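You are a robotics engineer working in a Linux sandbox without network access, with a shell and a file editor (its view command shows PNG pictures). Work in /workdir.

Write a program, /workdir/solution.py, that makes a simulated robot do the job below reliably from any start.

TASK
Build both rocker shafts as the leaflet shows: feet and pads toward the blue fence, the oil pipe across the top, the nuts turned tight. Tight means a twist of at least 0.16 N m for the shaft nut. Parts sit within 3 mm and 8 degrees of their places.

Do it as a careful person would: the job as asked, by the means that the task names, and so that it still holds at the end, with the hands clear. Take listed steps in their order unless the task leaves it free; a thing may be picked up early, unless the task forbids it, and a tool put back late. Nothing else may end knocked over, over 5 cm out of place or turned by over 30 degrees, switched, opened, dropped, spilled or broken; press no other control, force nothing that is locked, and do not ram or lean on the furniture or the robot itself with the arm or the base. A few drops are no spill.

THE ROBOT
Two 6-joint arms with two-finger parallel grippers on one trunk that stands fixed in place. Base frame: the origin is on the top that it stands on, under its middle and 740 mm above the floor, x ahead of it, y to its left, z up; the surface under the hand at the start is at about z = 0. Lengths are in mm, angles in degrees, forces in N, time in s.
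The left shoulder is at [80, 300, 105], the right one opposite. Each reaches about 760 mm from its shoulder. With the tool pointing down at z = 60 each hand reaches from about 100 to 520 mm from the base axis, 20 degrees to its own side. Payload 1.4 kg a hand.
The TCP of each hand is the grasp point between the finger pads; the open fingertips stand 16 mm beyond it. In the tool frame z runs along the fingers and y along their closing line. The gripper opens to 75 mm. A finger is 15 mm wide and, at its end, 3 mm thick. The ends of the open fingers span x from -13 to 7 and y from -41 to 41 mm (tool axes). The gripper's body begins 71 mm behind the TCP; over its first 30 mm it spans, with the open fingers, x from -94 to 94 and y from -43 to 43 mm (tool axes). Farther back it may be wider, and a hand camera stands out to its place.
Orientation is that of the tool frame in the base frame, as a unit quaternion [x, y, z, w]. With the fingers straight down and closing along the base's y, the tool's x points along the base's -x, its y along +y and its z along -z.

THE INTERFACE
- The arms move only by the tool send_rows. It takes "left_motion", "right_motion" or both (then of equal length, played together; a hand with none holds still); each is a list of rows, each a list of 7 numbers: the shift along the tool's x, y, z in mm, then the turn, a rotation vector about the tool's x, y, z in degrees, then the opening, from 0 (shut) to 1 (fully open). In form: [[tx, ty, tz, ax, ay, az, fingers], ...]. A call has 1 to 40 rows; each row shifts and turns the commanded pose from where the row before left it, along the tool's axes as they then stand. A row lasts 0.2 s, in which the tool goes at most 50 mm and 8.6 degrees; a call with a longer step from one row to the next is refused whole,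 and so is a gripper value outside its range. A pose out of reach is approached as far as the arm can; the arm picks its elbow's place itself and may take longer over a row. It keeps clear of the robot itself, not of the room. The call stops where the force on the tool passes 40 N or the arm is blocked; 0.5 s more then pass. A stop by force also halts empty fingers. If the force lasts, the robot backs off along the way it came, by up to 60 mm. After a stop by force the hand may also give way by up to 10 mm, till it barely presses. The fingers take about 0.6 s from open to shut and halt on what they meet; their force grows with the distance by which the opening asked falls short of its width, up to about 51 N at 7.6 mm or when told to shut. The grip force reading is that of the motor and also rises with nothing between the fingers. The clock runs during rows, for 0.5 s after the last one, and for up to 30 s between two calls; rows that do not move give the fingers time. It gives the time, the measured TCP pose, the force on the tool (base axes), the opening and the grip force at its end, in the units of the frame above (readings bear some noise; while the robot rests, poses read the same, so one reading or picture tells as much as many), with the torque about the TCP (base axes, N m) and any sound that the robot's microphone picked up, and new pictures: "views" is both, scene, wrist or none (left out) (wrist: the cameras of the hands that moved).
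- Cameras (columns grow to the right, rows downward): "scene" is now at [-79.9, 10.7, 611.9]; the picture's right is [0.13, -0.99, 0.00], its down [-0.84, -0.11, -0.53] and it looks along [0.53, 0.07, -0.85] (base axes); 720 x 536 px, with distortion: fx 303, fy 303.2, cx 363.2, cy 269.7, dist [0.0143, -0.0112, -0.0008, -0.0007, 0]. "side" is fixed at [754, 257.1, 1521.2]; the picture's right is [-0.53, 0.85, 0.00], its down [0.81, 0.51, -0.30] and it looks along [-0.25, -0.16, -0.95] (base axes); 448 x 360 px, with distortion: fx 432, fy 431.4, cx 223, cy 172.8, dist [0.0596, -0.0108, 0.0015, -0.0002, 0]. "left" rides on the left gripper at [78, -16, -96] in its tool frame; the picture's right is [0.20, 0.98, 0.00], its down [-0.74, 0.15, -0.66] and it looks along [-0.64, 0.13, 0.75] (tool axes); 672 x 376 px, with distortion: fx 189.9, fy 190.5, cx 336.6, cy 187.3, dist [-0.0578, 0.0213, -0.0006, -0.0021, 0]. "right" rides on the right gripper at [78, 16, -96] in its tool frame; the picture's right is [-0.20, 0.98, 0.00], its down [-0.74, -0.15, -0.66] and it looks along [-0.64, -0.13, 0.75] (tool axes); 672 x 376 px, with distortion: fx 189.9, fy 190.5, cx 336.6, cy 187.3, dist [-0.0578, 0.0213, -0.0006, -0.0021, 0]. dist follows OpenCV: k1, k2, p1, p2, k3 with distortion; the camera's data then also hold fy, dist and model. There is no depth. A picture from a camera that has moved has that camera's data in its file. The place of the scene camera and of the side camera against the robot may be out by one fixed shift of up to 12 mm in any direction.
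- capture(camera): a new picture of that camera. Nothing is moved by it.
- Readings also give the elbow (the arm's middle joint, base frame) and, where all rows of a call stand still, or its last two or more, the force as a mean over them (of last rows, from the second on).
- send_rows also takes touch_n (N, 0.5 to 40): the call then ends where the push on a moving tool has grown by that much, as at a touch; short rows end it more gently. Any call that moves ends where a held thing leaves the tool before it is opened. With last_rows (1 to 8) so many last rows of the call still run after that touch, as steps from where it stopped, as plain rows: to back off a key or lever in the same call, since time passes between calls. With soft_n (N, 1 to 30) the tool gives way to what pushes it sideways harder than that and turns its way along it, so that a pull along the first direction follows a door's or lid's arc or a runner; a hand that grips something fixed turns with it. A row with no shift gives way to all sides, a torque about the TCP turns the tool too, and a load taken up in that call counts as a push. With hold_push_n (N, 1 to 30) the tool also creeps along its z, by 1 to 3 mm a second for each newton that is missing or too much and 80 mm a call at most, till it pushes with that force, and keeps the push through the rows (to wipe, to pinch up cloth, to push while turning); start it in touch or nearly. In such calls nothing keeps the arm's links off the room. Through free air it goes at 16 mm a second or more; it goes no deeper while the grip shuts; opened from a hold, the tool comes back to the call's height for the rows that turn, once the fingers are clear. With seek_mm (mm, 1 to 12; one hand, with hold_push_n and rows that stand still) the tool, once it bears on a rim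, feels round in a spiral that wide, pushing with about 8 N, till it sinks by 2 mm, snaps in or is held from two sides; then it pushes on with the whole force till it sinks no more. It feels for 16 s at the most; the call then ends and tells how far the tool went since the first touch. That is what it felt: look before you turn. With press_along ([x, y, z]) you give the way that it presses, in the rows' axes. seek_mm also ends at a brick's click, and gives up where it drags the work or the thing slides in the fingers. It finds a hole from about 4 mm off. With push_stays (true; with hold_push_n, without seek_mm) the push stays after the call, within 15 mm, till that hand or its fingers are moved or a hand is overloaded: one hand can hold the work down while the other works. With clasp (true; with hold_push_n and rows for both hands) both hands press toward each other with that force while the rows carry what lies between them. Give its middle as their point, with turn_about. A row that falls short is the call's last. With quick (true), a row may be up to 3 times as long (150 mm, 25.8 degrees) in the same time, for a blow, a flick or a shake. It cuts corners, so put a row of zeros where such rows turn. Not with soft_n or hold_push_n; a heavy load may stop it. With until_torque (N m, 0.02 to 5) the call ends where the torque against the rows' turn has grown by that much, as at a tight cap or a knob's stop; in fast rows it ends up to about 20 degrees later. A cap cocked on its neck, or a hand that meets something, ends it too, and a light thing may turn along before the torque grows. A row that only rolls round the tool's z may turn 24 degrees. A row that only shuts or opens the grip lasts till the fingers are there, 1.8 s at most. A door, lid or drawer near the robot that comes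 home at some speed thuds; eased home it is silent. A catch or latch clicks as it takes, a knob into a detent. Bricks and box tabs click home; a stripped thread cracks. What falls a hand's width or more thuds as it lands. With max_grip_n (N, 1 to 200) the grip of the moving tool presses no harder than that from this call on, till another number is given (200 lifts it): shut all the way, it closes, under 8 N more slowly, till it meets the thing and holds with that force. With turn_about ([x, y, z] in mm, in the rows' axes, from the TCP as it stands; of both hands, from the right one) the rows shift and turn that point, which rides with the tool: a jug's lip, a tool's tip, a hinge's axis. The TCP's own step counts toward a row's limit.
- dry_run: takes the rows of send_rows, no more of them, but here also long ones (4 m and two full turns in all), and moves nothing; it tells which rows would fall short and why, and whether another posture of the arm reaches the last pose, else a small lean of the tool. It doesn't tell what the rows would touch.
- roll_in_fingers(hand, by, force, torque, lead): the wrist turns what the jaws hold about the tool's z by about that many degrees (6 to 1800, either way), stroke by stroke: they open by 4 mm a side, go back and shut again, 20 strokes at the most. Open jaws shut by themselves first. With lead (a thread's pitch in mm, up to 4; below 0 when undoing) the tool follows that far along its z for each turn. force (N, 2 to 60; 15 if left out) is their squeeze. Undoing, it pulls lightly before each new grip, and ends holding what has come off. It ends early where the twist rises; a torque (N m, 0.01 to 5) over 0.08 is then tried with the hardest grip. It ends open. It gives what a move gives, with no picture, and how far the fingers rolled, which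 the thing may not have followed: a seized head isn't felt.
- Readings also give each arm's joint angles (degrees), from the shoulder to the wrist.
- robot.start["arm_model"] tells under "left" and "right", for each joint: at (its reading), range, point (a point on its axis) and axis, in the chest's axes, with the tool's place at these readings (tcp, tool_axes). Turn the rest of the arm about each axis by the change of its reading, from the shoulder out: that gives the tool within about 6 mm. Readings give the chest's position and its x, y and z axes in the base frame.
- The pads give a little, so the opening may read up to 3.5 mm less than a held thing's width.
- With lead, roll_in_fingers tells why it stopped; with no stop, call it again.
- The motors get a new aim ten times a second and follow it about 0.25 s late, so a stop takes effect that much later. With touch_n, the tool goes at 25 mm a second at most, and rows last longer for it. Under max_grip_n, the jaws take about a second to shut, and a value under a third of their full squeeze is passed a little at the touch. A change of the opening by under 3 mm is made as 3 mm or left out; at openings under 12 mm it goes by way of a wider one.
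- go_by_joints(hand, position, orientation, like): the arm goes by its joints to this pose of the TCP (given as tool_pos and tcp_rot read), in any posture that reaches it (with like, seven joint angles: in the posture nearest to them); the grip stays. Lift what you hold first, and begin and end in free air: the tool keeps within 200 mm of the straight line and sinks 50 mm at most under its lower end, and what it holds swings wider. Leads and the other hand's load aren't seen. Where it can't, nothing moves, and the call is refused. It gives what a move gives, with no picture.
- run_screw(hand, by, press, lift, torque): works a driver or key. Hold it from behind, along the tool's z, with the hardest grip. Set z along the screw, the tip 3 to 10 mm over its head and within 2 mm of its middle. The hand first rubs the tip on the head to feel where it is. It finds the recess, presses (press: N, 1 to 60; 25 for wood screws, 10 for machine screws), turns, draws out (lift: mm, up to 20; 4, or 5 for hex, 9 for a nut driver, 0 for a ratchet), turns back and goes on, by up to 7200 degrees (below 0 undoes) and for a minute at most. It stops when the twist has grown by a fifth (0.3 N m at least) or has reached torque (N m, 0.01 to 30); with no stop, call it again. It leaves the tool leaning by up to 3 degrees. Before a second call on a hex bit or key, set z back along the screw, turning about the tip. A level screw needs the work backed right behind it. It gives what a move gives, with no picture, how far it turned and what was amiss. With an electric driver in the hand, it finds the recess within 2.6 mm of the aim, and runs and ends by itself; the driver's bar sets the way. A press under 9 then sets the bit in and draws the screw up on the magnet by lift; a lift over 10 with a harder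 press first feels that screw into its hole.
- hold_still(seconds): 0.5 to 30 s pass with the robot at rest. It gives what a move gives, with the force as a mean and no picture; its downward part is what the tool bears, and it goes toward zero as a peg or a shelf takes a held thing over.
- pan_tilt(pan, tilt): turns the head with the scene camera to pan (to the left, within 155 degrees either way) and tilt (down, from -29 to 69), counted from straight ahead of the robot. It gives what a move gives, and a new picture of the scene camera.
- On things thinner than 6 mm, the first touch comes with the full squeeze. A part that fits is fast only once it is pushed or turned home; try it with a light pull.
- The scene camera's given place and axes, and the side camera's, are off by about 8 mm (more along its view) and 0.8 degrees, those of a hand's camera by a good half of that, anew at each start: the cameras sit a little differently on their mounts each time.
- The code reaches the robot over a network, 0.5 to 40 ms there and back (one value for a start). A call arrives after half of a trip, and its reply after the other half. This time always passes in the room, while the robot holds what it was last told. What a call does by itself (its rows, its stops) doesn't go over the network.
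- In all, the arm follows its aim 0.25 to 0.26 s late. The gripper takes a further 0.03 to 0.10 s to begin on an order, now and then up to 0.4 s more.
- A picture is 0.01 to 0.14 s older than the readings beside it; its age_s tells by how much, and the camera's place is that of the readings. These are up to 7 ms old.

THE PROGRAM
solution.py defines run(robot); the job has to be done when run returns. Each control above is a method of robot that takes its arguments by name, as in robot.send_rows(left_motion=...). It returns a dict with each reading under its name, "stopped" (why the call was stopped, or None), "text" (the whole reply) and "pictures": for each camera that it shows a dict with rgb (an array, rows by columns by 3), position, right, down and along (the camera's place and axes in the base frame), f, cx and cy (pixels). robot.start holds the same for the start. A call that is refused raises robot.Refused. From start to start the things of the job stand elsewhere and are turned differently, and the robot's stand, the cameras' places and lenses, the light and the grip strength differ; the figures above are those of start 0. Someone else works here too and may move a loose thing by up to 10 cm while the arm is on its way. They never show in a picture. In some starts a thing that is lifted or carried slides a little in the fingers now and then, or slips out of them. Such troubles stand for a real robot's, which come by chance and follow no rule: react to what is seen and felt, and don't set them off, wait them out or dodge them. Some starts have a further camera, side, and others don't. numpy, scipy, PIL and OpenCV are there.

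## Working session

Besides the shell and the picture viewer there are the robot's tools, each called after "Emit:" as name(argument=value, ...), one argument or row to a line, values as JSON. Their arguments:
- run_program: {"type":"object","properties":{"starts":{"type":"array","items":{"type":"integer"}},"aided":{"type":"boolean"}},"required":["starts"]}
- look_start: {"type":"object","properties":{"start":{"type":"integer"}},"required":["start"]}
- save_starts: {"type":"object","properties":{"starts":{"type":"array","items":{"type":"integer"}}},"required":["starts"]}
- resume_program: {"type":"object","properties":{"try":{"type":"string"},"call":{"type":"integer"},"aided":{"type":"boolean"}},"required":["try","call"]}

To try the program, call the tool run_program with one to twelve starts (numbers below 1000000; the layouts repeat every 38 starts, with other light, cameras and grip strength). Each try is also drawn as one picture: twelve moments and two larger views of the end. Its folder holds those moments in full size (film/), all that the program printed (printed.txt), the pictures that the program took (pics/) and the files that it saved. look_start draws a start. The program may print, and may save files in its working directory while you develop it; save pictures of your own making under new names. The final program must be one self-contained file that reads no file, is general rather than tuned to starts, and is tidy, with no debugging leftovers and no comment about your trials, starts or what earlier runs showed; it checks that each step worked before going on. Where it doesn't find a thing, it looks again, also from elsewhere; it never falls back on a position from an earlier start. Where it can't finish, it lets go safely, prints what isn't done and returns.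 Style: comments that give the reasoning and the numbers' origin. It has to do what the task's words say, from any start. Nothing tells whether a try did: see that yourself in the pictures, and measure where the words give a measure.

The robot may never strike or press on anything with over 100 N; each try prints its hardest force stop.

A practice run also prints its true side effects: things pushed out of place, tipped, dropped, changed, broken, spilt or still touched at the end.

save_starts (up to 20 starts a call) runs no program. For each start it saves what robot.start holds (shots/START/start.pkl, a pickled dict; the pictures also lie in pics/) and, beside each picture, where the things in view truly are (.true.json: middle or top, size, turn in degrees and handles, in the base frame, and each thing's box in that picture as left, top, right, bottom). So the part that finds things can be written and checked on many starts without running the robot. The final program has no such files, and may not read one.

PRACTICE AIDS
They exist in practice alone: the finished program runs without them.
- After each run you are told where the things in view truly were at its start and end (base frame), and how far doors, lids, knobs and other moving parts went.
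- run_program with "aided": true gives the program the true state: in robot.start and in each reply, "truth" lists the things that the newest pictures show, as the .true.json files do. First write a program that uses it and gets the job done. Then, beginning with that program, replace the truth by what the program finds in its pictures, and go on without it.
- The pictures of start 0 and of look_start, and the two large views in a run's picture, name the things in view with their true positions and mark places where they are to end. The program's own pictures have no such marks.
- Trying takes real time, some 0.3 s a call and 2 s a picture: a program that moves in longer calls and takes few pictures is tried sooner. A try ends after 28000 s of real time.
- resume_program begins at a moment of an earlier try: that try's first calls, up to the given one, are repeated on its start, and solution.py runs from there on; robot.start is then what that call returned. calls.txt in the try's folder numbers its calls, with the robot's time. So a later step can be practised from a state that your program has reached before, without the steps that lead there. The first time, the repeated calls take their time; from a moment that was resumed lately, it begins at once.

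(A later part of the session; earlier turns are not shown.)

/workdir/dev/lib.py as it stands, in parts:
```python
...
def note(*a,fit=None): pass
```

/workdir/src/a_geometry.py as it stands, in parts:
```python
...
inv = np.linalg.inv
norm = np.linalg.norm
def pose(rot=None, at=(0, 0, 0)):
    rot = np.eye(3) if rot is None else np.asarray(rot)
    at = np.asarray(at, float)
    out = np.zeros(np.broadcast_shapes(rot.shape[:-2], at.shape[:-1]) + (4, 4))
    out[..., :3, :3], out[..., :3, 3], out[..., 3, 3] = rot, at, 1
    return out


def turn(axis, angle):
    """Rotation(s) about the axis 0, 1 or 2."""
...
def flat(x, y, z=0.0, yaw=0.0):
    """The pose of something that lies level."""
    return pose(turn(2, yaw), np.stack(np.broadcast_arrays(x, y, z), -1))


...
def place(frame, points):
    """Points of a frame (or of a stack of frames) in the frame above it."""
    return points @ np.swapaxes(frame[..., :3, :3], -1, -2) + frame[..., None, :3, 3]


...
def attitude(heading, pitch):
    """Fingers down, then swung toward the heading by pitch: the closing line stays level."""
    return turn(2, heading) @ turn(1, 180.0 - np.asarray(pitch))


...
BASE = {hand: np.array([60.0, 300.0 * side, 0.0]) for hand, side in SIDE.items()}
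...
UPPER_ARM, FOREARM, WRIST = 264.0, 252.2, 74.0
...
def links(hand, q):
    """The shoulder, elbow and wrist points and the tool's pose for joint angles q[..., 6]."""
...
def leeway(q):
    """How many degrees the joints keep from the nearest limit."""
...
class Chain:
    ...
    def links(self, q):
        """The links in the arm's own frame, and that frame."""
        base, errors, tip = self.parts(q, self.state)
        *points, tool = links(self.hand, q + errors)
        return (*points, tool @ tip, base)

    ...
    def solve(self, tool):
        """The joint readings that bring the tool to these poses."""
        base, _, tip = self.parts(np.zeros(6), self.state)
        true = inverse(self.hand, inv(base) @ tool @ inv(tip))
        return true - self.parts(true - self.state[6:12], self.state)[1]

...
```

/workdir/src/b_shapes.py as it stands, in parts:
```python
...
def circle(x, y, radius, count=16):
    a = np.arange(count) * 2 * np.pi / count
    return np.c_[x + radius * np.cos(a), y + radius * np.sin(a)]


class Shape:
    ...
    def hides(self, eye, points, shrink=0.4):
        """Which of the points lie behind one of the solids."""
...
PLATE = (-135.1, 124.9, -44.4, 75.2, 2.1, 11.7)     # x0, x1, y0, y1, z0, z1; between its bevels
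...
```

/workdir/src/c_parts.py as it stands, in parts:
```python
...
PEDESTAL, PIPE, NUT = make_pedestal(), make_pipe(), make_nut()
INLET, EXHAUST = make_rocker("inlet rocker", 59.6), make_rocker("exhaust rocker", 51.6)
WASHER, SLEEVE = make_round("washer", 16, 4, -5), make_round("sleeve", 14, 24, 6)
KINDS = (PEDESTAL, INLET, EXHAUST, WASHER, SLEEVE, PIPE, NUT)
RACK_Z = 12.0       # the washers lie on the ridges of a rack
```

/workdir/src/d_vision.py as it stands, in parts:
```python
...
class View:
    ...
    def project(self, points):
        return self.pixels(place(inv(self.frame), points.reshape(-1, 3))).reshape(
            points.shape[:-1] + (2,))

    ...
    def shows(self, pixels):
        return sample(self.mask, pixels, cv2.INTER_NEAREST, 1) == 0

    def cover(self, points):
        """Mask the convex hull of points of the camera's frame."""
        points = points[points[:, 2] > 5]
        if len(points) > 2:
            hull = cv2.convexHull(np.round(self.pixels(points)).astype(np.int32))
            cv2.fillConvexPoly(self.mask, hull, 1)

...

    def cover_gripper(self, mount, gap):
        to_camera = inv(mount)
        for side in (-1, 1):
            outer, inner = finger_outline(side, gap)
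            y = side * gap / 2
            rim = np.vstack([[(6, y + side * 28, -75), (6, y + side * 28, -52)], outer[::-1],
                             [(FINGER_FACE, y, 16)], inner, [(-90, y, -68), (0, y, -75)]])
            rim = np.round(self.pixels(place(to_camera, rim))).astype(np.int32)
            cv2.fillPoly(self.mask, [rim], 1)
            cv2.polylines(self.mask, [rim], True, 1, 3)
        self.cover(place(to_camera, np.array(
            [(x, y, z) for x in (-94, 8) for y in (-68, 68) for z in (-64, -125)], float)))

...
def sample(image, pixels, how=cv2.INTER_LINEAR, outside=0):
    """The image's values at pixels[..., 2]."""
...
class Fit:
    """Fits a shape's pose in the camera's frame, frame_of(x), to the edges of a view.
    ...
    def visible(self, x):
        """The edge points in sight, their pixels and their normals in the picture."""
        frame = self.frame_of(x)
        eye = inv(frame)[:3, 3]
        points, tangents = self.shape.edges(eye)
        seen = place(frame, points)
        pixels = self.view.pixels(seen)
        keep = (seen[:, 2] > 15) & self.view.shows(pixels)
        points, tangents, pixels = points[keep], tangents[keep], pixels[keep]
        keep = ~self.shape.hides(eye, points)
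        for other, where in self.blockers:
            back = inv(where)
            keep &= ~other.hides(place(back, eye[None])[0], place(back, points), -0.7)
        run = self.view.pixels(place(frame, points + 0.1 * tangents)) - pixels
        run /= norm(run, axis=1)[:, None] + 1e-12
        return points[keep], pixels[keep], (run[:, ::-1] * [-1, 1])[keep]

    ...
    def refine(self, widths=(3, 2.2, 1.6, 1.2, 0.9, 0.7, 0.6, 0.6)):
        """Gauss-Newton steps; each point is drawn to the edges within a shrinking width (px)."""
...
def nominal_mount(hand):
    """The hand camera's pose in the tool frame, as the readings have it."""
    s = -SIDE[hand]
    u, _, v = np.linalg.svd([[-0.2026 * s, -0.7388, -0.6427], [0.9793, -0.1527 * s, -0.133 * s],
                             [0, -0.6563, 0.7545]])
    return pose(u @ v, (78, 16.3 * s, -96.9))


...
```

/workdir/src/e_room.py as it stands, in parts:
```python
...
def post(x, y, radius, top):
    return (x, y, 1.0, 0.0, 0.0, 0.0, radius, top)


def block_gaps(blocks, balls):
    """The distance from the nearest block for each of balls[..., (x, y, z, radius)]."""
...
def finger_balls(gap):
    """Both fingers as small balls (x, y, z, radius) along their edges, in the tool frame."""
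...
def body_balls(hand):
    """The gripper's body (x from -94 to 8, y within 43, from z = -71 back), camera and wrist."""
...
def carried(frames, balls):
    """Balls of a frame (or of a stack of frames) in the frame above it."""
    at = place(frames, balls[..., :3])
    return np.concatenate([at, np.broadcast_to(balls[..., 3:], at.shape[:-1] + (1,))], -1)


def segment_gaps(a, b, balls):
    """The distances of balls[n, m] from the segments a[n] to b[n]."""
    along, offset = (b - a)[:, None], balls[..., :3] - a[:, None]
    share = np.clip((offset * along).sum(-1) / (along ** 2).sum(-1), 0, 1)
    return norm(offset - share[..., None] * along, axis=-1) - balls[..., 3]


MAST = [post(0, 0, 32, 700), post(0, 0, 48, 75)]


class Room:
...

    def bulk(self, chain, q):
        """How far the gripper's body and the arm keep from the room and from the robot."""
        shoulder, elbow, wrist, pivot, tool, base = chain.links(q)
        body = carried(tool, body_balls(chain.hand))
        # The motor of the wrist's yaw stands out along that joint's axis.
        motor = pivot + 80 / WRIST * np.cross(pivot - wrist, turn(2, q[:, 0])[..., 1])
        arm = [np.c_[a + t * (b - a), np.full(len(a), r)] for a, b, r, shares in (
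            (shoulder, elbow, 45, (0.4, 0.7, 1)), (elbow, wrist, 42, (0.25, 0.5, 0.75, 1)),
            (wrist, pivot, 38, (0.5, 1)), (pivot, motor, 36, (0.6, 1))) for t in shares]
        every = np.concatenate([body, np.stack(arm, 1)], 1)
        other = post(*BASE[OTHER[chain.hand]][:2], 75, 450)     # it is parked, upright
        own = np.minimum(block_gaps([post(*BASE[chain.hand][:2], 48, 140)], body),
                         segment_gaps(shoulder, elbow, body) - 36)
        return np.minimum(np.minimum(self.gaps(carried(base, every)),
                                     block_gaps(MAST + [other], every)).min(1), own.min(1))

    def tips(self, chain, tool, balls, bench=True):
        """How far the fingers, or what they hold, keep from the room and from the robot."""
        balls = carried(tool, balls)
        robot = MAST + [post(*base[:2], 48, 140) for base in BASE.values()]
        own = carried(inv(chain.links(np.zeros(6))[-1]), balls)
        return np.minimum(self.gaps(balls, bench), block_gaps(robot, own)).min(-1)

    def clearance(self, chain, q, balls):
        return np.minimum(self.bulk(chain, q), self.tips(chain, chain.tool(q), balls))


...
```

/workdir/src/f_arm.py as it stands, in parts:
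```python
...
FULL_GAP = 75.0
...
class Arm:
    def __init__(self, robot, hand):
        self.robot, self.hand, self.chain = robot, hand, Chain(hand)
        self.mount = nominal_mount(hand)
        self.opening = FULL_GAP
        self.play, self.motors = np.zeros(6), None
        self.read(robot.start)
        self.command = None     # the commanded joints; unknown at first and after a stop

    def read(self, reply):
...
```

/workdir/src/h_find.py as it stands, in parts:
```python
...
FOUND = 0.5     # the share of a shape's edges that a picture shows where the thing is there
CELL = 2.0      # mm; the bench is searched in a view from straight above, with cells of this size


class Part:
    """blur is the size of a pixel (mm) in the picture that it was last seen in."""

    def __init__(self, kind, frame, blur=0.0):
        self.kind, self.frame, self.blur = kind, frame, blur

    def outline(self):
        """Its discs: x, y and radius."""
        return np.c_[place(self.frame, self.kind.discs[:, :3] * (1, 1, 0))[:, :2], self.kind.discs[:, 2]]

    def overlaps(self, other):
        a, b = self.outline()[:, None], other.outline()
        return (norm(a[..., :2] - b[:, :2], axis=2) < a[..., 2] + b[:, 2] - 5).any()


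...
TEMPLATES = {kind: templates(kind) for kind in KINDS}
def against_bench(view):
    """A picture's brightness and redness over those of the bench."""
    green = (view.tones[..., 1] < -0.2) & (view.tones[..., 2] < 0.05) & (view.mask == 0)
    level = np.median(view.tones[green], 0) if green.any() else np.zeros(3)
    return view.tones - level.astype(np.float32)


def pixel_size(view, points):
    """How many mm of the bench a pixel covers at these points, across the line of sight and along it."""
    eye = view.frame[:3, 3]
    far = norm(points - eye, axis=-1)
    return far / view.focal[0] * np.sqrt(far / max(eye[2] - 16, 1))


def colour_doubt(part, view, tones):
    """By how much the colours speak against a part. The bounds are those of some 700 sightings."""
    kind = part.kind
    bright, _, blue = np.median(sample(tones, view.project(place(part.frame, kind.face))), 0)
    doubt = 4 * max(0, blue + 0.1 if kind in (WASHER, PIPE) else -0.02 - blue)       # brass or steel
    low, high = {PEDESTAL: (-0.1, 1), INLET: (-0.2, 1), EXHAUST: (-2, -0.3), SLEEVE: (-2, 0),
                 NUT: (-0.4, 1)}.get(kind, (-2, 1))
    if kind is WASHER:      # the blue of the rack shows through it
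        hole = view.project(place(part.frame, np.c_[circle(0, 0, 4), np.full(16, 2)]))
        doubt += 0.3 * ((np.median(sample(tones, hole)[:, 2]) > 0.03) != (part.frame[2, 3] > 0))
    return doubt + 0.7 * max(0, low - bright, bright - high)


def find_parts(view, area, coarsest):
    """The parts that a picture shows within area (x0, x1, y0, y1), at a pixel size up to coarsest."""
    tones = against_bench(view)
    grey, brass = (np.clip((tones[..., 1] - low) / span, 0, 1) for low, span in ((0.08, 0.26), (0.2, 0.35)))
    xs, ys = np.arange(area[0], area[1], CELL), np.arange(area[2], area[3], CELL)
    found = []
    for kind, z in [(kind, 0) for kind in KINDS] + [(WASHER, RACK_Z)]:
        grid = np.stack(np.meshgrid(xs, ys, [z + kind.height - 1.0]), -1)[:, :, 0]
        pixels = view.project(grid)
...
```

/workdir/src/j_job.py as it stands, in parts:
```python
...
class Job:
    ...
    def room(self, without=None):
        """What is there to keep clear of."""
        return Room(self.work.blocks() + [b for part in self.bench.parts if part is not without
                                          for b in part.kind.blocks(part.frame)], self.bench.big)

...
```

View /workdir/v/m.png

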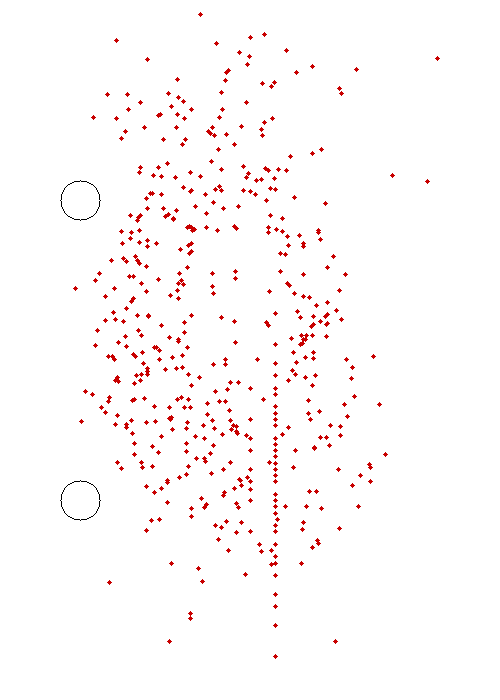

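```bash
cd /workdir; python3 - <<'EOF'
p='/workdir/src/h_find.py'; s=open(p).read()
s=s.replace('''    """blur is the size of a pixel (mm) in the picture that it was last seen in."""

    def __init__(self, kind, frame, blur=0.0):
        self.kind, self.frame, self.blur = kind, frame, blur
''','''    """trust tells how well it was seen; from 1 on there is no doubt of its kind and pose."""

    def __init__(self, kind, frame, trust=0.0):
        self.kind, self.frame, self.trust = kind, frame, trust
''')
i=s.index('def pixel_size'); j=s.index('def colour_doubt')
s=s[:i]+'''def pixel_size(eye, focal, points):
    """How many mm a pixel covers on level faces at these points, the slant taken in."""
    far = norm(points - eye, axis=-1)
    return far / focal * np.sqrt(far / np.maximum(eye[..., 2] - points[..., 2], 1))


'''+s[j:]
i=s.index('def find_parts')
s=s[:i]+'''def judge(view, tones, kind, frame, contrast):
    """Fit a part's edges from about this pose, and tell how far it can be trusted."""
    camera = inv(view.frame) @ frame
    fit = Fit(view, kind.shape, lambda x: camera @ flat(x[..., 0], x[..., 1], 0, x[..., 2]),
              [2.5, 2.5, 6 if kind.period else 1e-3]).refine((1.5, 1.0, 0.7, 0.6))
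    part = Part(kind, frame @ flat(*fit.x[:2], 0, fit.x[2]))
    # What is seen with its surroundings cut off may be a piece of something larger.
    around = np.vstack([np.c_[circle(x, y, radius + 6, 8), np.full(8, top)] for x, y, radius, top in kind.discs])
    whole = view.shows(view.project(place(part.frame, around))).mean()
    blur = pixel_size(view.frame[:3, 3], view.focal[0], frame[:3, 3])
    match = fit.support + 0.5 * contrast - colour_doubt(part, view, tones) - (1 - whole)
    part.features = (match, contrast, fit.support, colour_doubt(part, view, tones), whole, blur)
    if fit.support > FOUND and match > 0.7:
        # Coarse pictures flatter a fit, and a small ring also fits the hub of a large part.
        part.trust = (match + 0.3 - 0.2 * max(blur, 1.2) + 0.08 * (len(kind.discs) > 1)
                      + 0.25 * (kind is PIPE))
    return part


def find_parts(view, coarsest):
    """The parts that a picture shows at a pixel size up to coarsest."""
    tones = against_bench(view)
    grey, brass = (np.clip((tones[..., 1] - low) / span, 0, 1) for low, span in ((0.08, 0.26), (0.2, 0.35)))
    eye = view.frame[:3, 3]
    near = BENCH[view.shows(view.project(BENCH)) & (pixel_size(eye, view.focal[0], BENCH) < coarsest)]
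    if not len(near):
        return []
    xs, ys = (np.arange(near[:, k].min() - 60, near[:, k].max() + 60, CELL) for k in (0, 1))
    found = []
    for kind, z in [(kind, 0) for kind in KINDS] + [(WASHER, RACK_Z)]:
        grid = np.stack(np.meshgrid(xs, ys, [z + kind.height - 1.0]), -1)[:, :, 0]
        pixels = view.project(grid)
        shown = view.shows(pixels)
        above = np.where(shown, sample(brass if kind in (WASHER, PIPE) else grey, pixels), 0.2)
        scores = np.array([cv2.filter2D(above.astype(np.float32), -1, t) for t in TEMPLATES[kind].values()])
        best = scores.max(0) * (shown & (pixel_size(eye, view.focal[0], grid) < coarsest))
        peaks = np.argwhere((best > 0.27) & (best == cv2.dilate(best, np.ones((9, 9)))))
        for i, j in sorted(map(tuple, peaks), key=lambda at: -best[at])[:24]:
            frame = flat(xs[j], ys[i], z, list(TEMPLATES[kind])[scores[:, i, j].argmax()])
            if colour_doubt(Part(kind, frame), view, tones) < 0.45:
                # Seen from afar, a rocker's two ends look much alike.
                found += [judge(view, tones, kind, frame @ flat(0, 0, 0, yaw), best[i, j])
                          for yaw in {INLET: (0, 180), EXHAUST: (0, 180), NUT: (0, 30)}.get(kind, (0,))]
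    return without_doubles([part for part in found if part.trust > 0])


def without_doubles(parts):
    kept = []
    for part in sorted(parts, key=lambda part: -part.trust):
        if not any(part.overlaps(other) for other in kept):
            kept.append(part)
    return kept


class Bench:
    """The loose parts, and maps of the bench: how sharply it was seen, what is bare, what stands on it."""

    def __init__(self, fixture):
        self.parts = []
        self.blur = np.full(BENCH.shape[:2], np.inf)
        self.bare, self.taken = np.zeros(self.blur.shape, bool), np.zeros(self.blur.shape, bool)
        self.behind = place(inv(fixture), BENCH)[..., 1] > PLATE[3] + 30
        self.to_large = np.full(self.blur.shape, 999, np.float32)

    def take_in(self, view, coarsest):
        """Bring the parts and the maps up to date with a picture in which all else is masked."""
        eye = view.frame[:3, 3]
        for part in self.parts:     # what should show and doesn't, loses its trust
            points = place(part.frame, part.kind.balls[:, :3])
            if (view.shows(view.project(points)).all()
                    and pixel_size(eye, view.focal[0], points).max() < 0.8 * coarsest):
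                part.trust -= 0.35
        found = find_parts(view, coarsest)
        note("  found", [(p.kind.name[:3], *p.frame[:2, 3].round().astype(int).tolist(), round(float(p.trust), 2)) for p in found], parts=(view, found))
        self.parts = without_doubles(found + [part for part in self.parts if part.trust > 0.1])
        pixels = view.project(BENCH + (0, 0, 10))
        blur = pixel_size(eye, view.focal[0], BENCH)
        shown = view.shows(pixels) & (blur < coarsest)
        inside = cv2.erode(shown.astype(np.uint8), np.ones((5, 5))) > 0
        self.blur = np.where(inside, np.minimum(self.blur, blur), self.blur)
        return pixels

    def map_things(self, view):
        """Note from a head camera picture what is bare and where large things stand (the leaflet,
        boxes, the back rail). With no depth, all that they hide counts as theirs."""
        pixels = view.project(BENCH)
        _, red, blue = np.moveaxis(sample(cv2.blur(against_bench(view), (3, 3)), pixels), -1, 0)
        shown = view.shows(pixels)
        self.bare |= shown & (red < 0.15) & (np.abs(blue) < 0.12)
        self.taken |= shown & (red > 0.24)
        large = cv2.morphologyEx((self.taken & ~self.bare & self.behind).astype(np.uint8),
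                                 cv2.MORPH_OPEN, np.ones((6, 6)))
        self.to_large = MAP_STEP * (cv2.distanceTransform(1 - large, cv2.DIST_L2, 5) - 0.5)

    def look_up(self, chart, points):
        return sample(chart, (points[..., :2] - BENCH[0, 0, :2]) / MAP_STEP, outside=999)

    def big(self, balls):
        return np.minimum(self.look_up(self.to_large, balls) - balls[..., 3], 99)

    def is_bare(self, balls):
        bare = cv2.medianBlur(self.bare.astype(np.uint8), 3)
        return MAP_STEP * self.look_up(cv2.distanceTransform(bare, cv2.DIST_L2, 5), balls) > balls[..., 3] + 10


def lookouts(arm, room, points, sizes, weights, blockers):
    """Clear postures from which the arm's camera shows these balls, and how well it shows each.

    The arm's present posture is the first of them.
    """
    draw = np.random.default_rng(int(arm.q.sum() * 100) % 1000)
    count = 9000
    around = points[draw.choice(len(points), count, p=weights / weights.sum())]
    q = arm.chain.solve(pose(attitude(draw.uniform(-180, 180, count), draw.uniform(0, 50, count)),
                             around + draw.uniform((-220, -220, 20), (220, 220, 230), (count, 3))))
    q = np.vstack([arm.q, q[leeway(q) > 5]])
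    cameras = arm.chain.tool(q) @ arm.mount
    seen = place(inv(cameras), points)
    margin = sample(cv2.distanceTransform(1 - arm.sample_view.mask, cv2.DIST_L2, 3), arm.sample_view.pixels(seen))
    focal = arm.sample_view.focal[0]
    blur = pixel_size(cameras[:, None, :3, 3], focal, points)
    # Near the picture's rim things are drawn larger, by their depth rather than their distance.
    quality = (seen[..., 2] > 70) * (margin * seen[..., 2] > sizes * focal) * np.clip(2.4 - blur, 0, 1.5)
    best = np.argsort(-(quality @ weights)[1:])[:500] + 1
    best = np.r_[0, best[room.clearance(arm.chain, q[best], finger_balls(FULL_GAP)) > 28][:120]]
    for k in best:
        for shape, frame in blockers:
            back = inv(frame)
            quality[k] *= ~shape.hides(place(back, cameras[k, None, :3, 3])[0], place(back, points))
    return q[best], quality[best]
'''
s=s.replace('''with cells of this size
''','''with cells of this size
MAP_STEP = 10.0
BENCH = np.stack(np.meshgrid(np.arange(-40, 901, MAP_STEP), np.arange(-800, 801, MAP_STEP), [0.0]), -1)[:, :, 0]
''')
s=s.replace('''        self.blur = np.where(inside, np.minimum(self.blur, blur), self.blur)
        return pixels
''','''        self.blur = np.where(inside, np.minimum(self.blur, blur), self.blur)
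''')
open(p,'w').write(s)

p='/workdir/src/d_vision.py'; s=open(p).read()
s=s.replace('''    def cover_gripper(self''','''    def cover_balls(self, balls):
        corners = np.array(list(product((-0.7, 0.7), repeat=3)))
        for ball in balls:
            self.cover(place(inv(self.frame), ball[:3] + ball[3] * np.vstack([corners, np.eye(3), -np.eye(3)])))

    def cover_gripper(self''')
s=s.replace('''        points = points[points[:, 2] > 5]
        if len(points) > 2:''','''        points = points[points[:, 2] > 0.3 * norm(points, axis=1)]
        if len(points) > 2:''')
s=s.replace('''        keep = (seen[:, 2] > 15) & self.view.shows(pixels)''','''        keep = (seen[:, 2] > 15) & self.view.shows(pixels)''')
open(p,'w').write(s)

p='/workdir/src/e_room.py'; s=open(p).read()
i=s.index('    def bulk(self'); j=s.index('        other = post(')
s=s[:i]+'''    def bulk(self, chain, q):
        """How far the gripper's body and the arm keep from the room and from the robot."""
        shoulder, elbow, *_, base = chain.links(q)
        every = arm_balls(chain, q)
        body = every[:, :len(body_balls(chain.hand))]
'''+s[j:]
s=s.replace('''def segment_gaps(''','''def arm_balls(chain, q):
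    """The gripper's body, then the links, in the arm's own frame."""
    shoulder, elbow, wrist, pivot, tool, _ = chain.links(q)
    # The motor of the wrist's yaw stands out along that joint's axis.
    motor = pivot + 80 / WRIST * np.cross(pivot - wrist, turn(2, q[:, 0])[..., 1])
    arm = [np.c_[a + t * (b - a), np.full(len(a), r)] for a, b, r, shares in (
        (shoulder, elbow, 45, (0.25, 0.5, 0.75, 1)), (elbow, wrist, 42, (0.25, 0.5, 0.75, 1)),
        (wrist, pivot, 38, (0.5, 1)), (pivot, motor, 36, (0.6, 1))) for t in shares]
    return np.concatenate([carried(tool, body_balls(chain.hand)), np.stack(arm, 1)], 1)


def segment_gaps(''')
s=s.replace('''MAST = [post(0, 0, 32, 700), post(0, 0, 48, 75)]
''','''MAST = [post(0, 0, 32, 700), post(0, 0, 48, 75)]
TRUNK = MAST + [post(*base[:2], 48, 140) for base in BASE.values()]
''').replace('''        robot = MAST + [post(*base[:2], 48, 140) for base in BASE.values()]
''','').replace("block_gaps(robot, own)","block_gaps(TRUNK, own)")
open(p,'w').write(s)

p='/workdir/src/f_arm.py'; s=open(p).read()
s=s.replace('''        self.mount = nominal_mount(hand)
        self.opening''','''        self.mount, self.sample_view = nominal_mount(hand), None    # that view has the open gripper masked
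        self.opening''')
open(p,'w').write(s)
EOF
grep -n "cover(" src/*.py
```

```text
src/d_vision.py:52:    def cover(self, points):
src/d_vision.py:64:            self.cover(place(inv(self.frame), np.vstack([np.c_[rim, np.full(12, z)] for z in (0, top)])))
src/d_vision.py:69:            self.cover(place(inv(self.frame), ball[:3] + ball[3] * np.vstack([corners, np.eye(3), -np.eye(3)])))
src/d_vision.py:81:        self.cover(place(to_camera, np.array(
```

```bash
cd /workdir; ls; ls src dev; wc -l src/*.py
```

```text
dev
pics
runs
shots
solution.py
src
start0
v
dev:
allt.pkl
arms.pkl
ba.py
base.py
cal1.py
cal2.py
cal3.py
cal4.py
cal5.py
cal6.py
cal7.py
cal8.py
cal9.py
calls.py
cam.py
det.pkl
e1.py
e10.py
e11.py
e12.py
e13.py
e2.py
e3.py
e4.py
e5.py
e6.py
e7.py
e8.py
e9.py
edge.py
fing.pkl
fing1.py
fix1.py
fix2.py
fix3.py
fixtures.pkl
h.py
kin.py
lag.py
layouts.py
lib.py
mk.sh
mk2.sh
mont.py
notes.txt
parts1.py
sh.py
sim.py
t1.py
t10.py
t11.py
t12.py
t13.py
t14.py
t15.py
t2.py
t3.py
t4.py
t5.py
t6.py
t7.py
t8.py
t9.py
t_fix.py
t_kin.py

src:
a_geometry.py
b_shapes.py
c_parts.py
d_vision.py
e_room.py
f_arm.py
g_plan.py
h_find.py
i_moves.py
j_job.py
  233 src/a_geometry.py
  136 src/b_shapes.py
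  147 src/c_parts.py
  251 src/d_vision.py
  187 src/e_room.py
  182 src/f_arm.py
   82 src/g_plan.py
  205 src/h_find.py
  269 src/i_moves.py
  159 src/j_job.py
 1851 total
```

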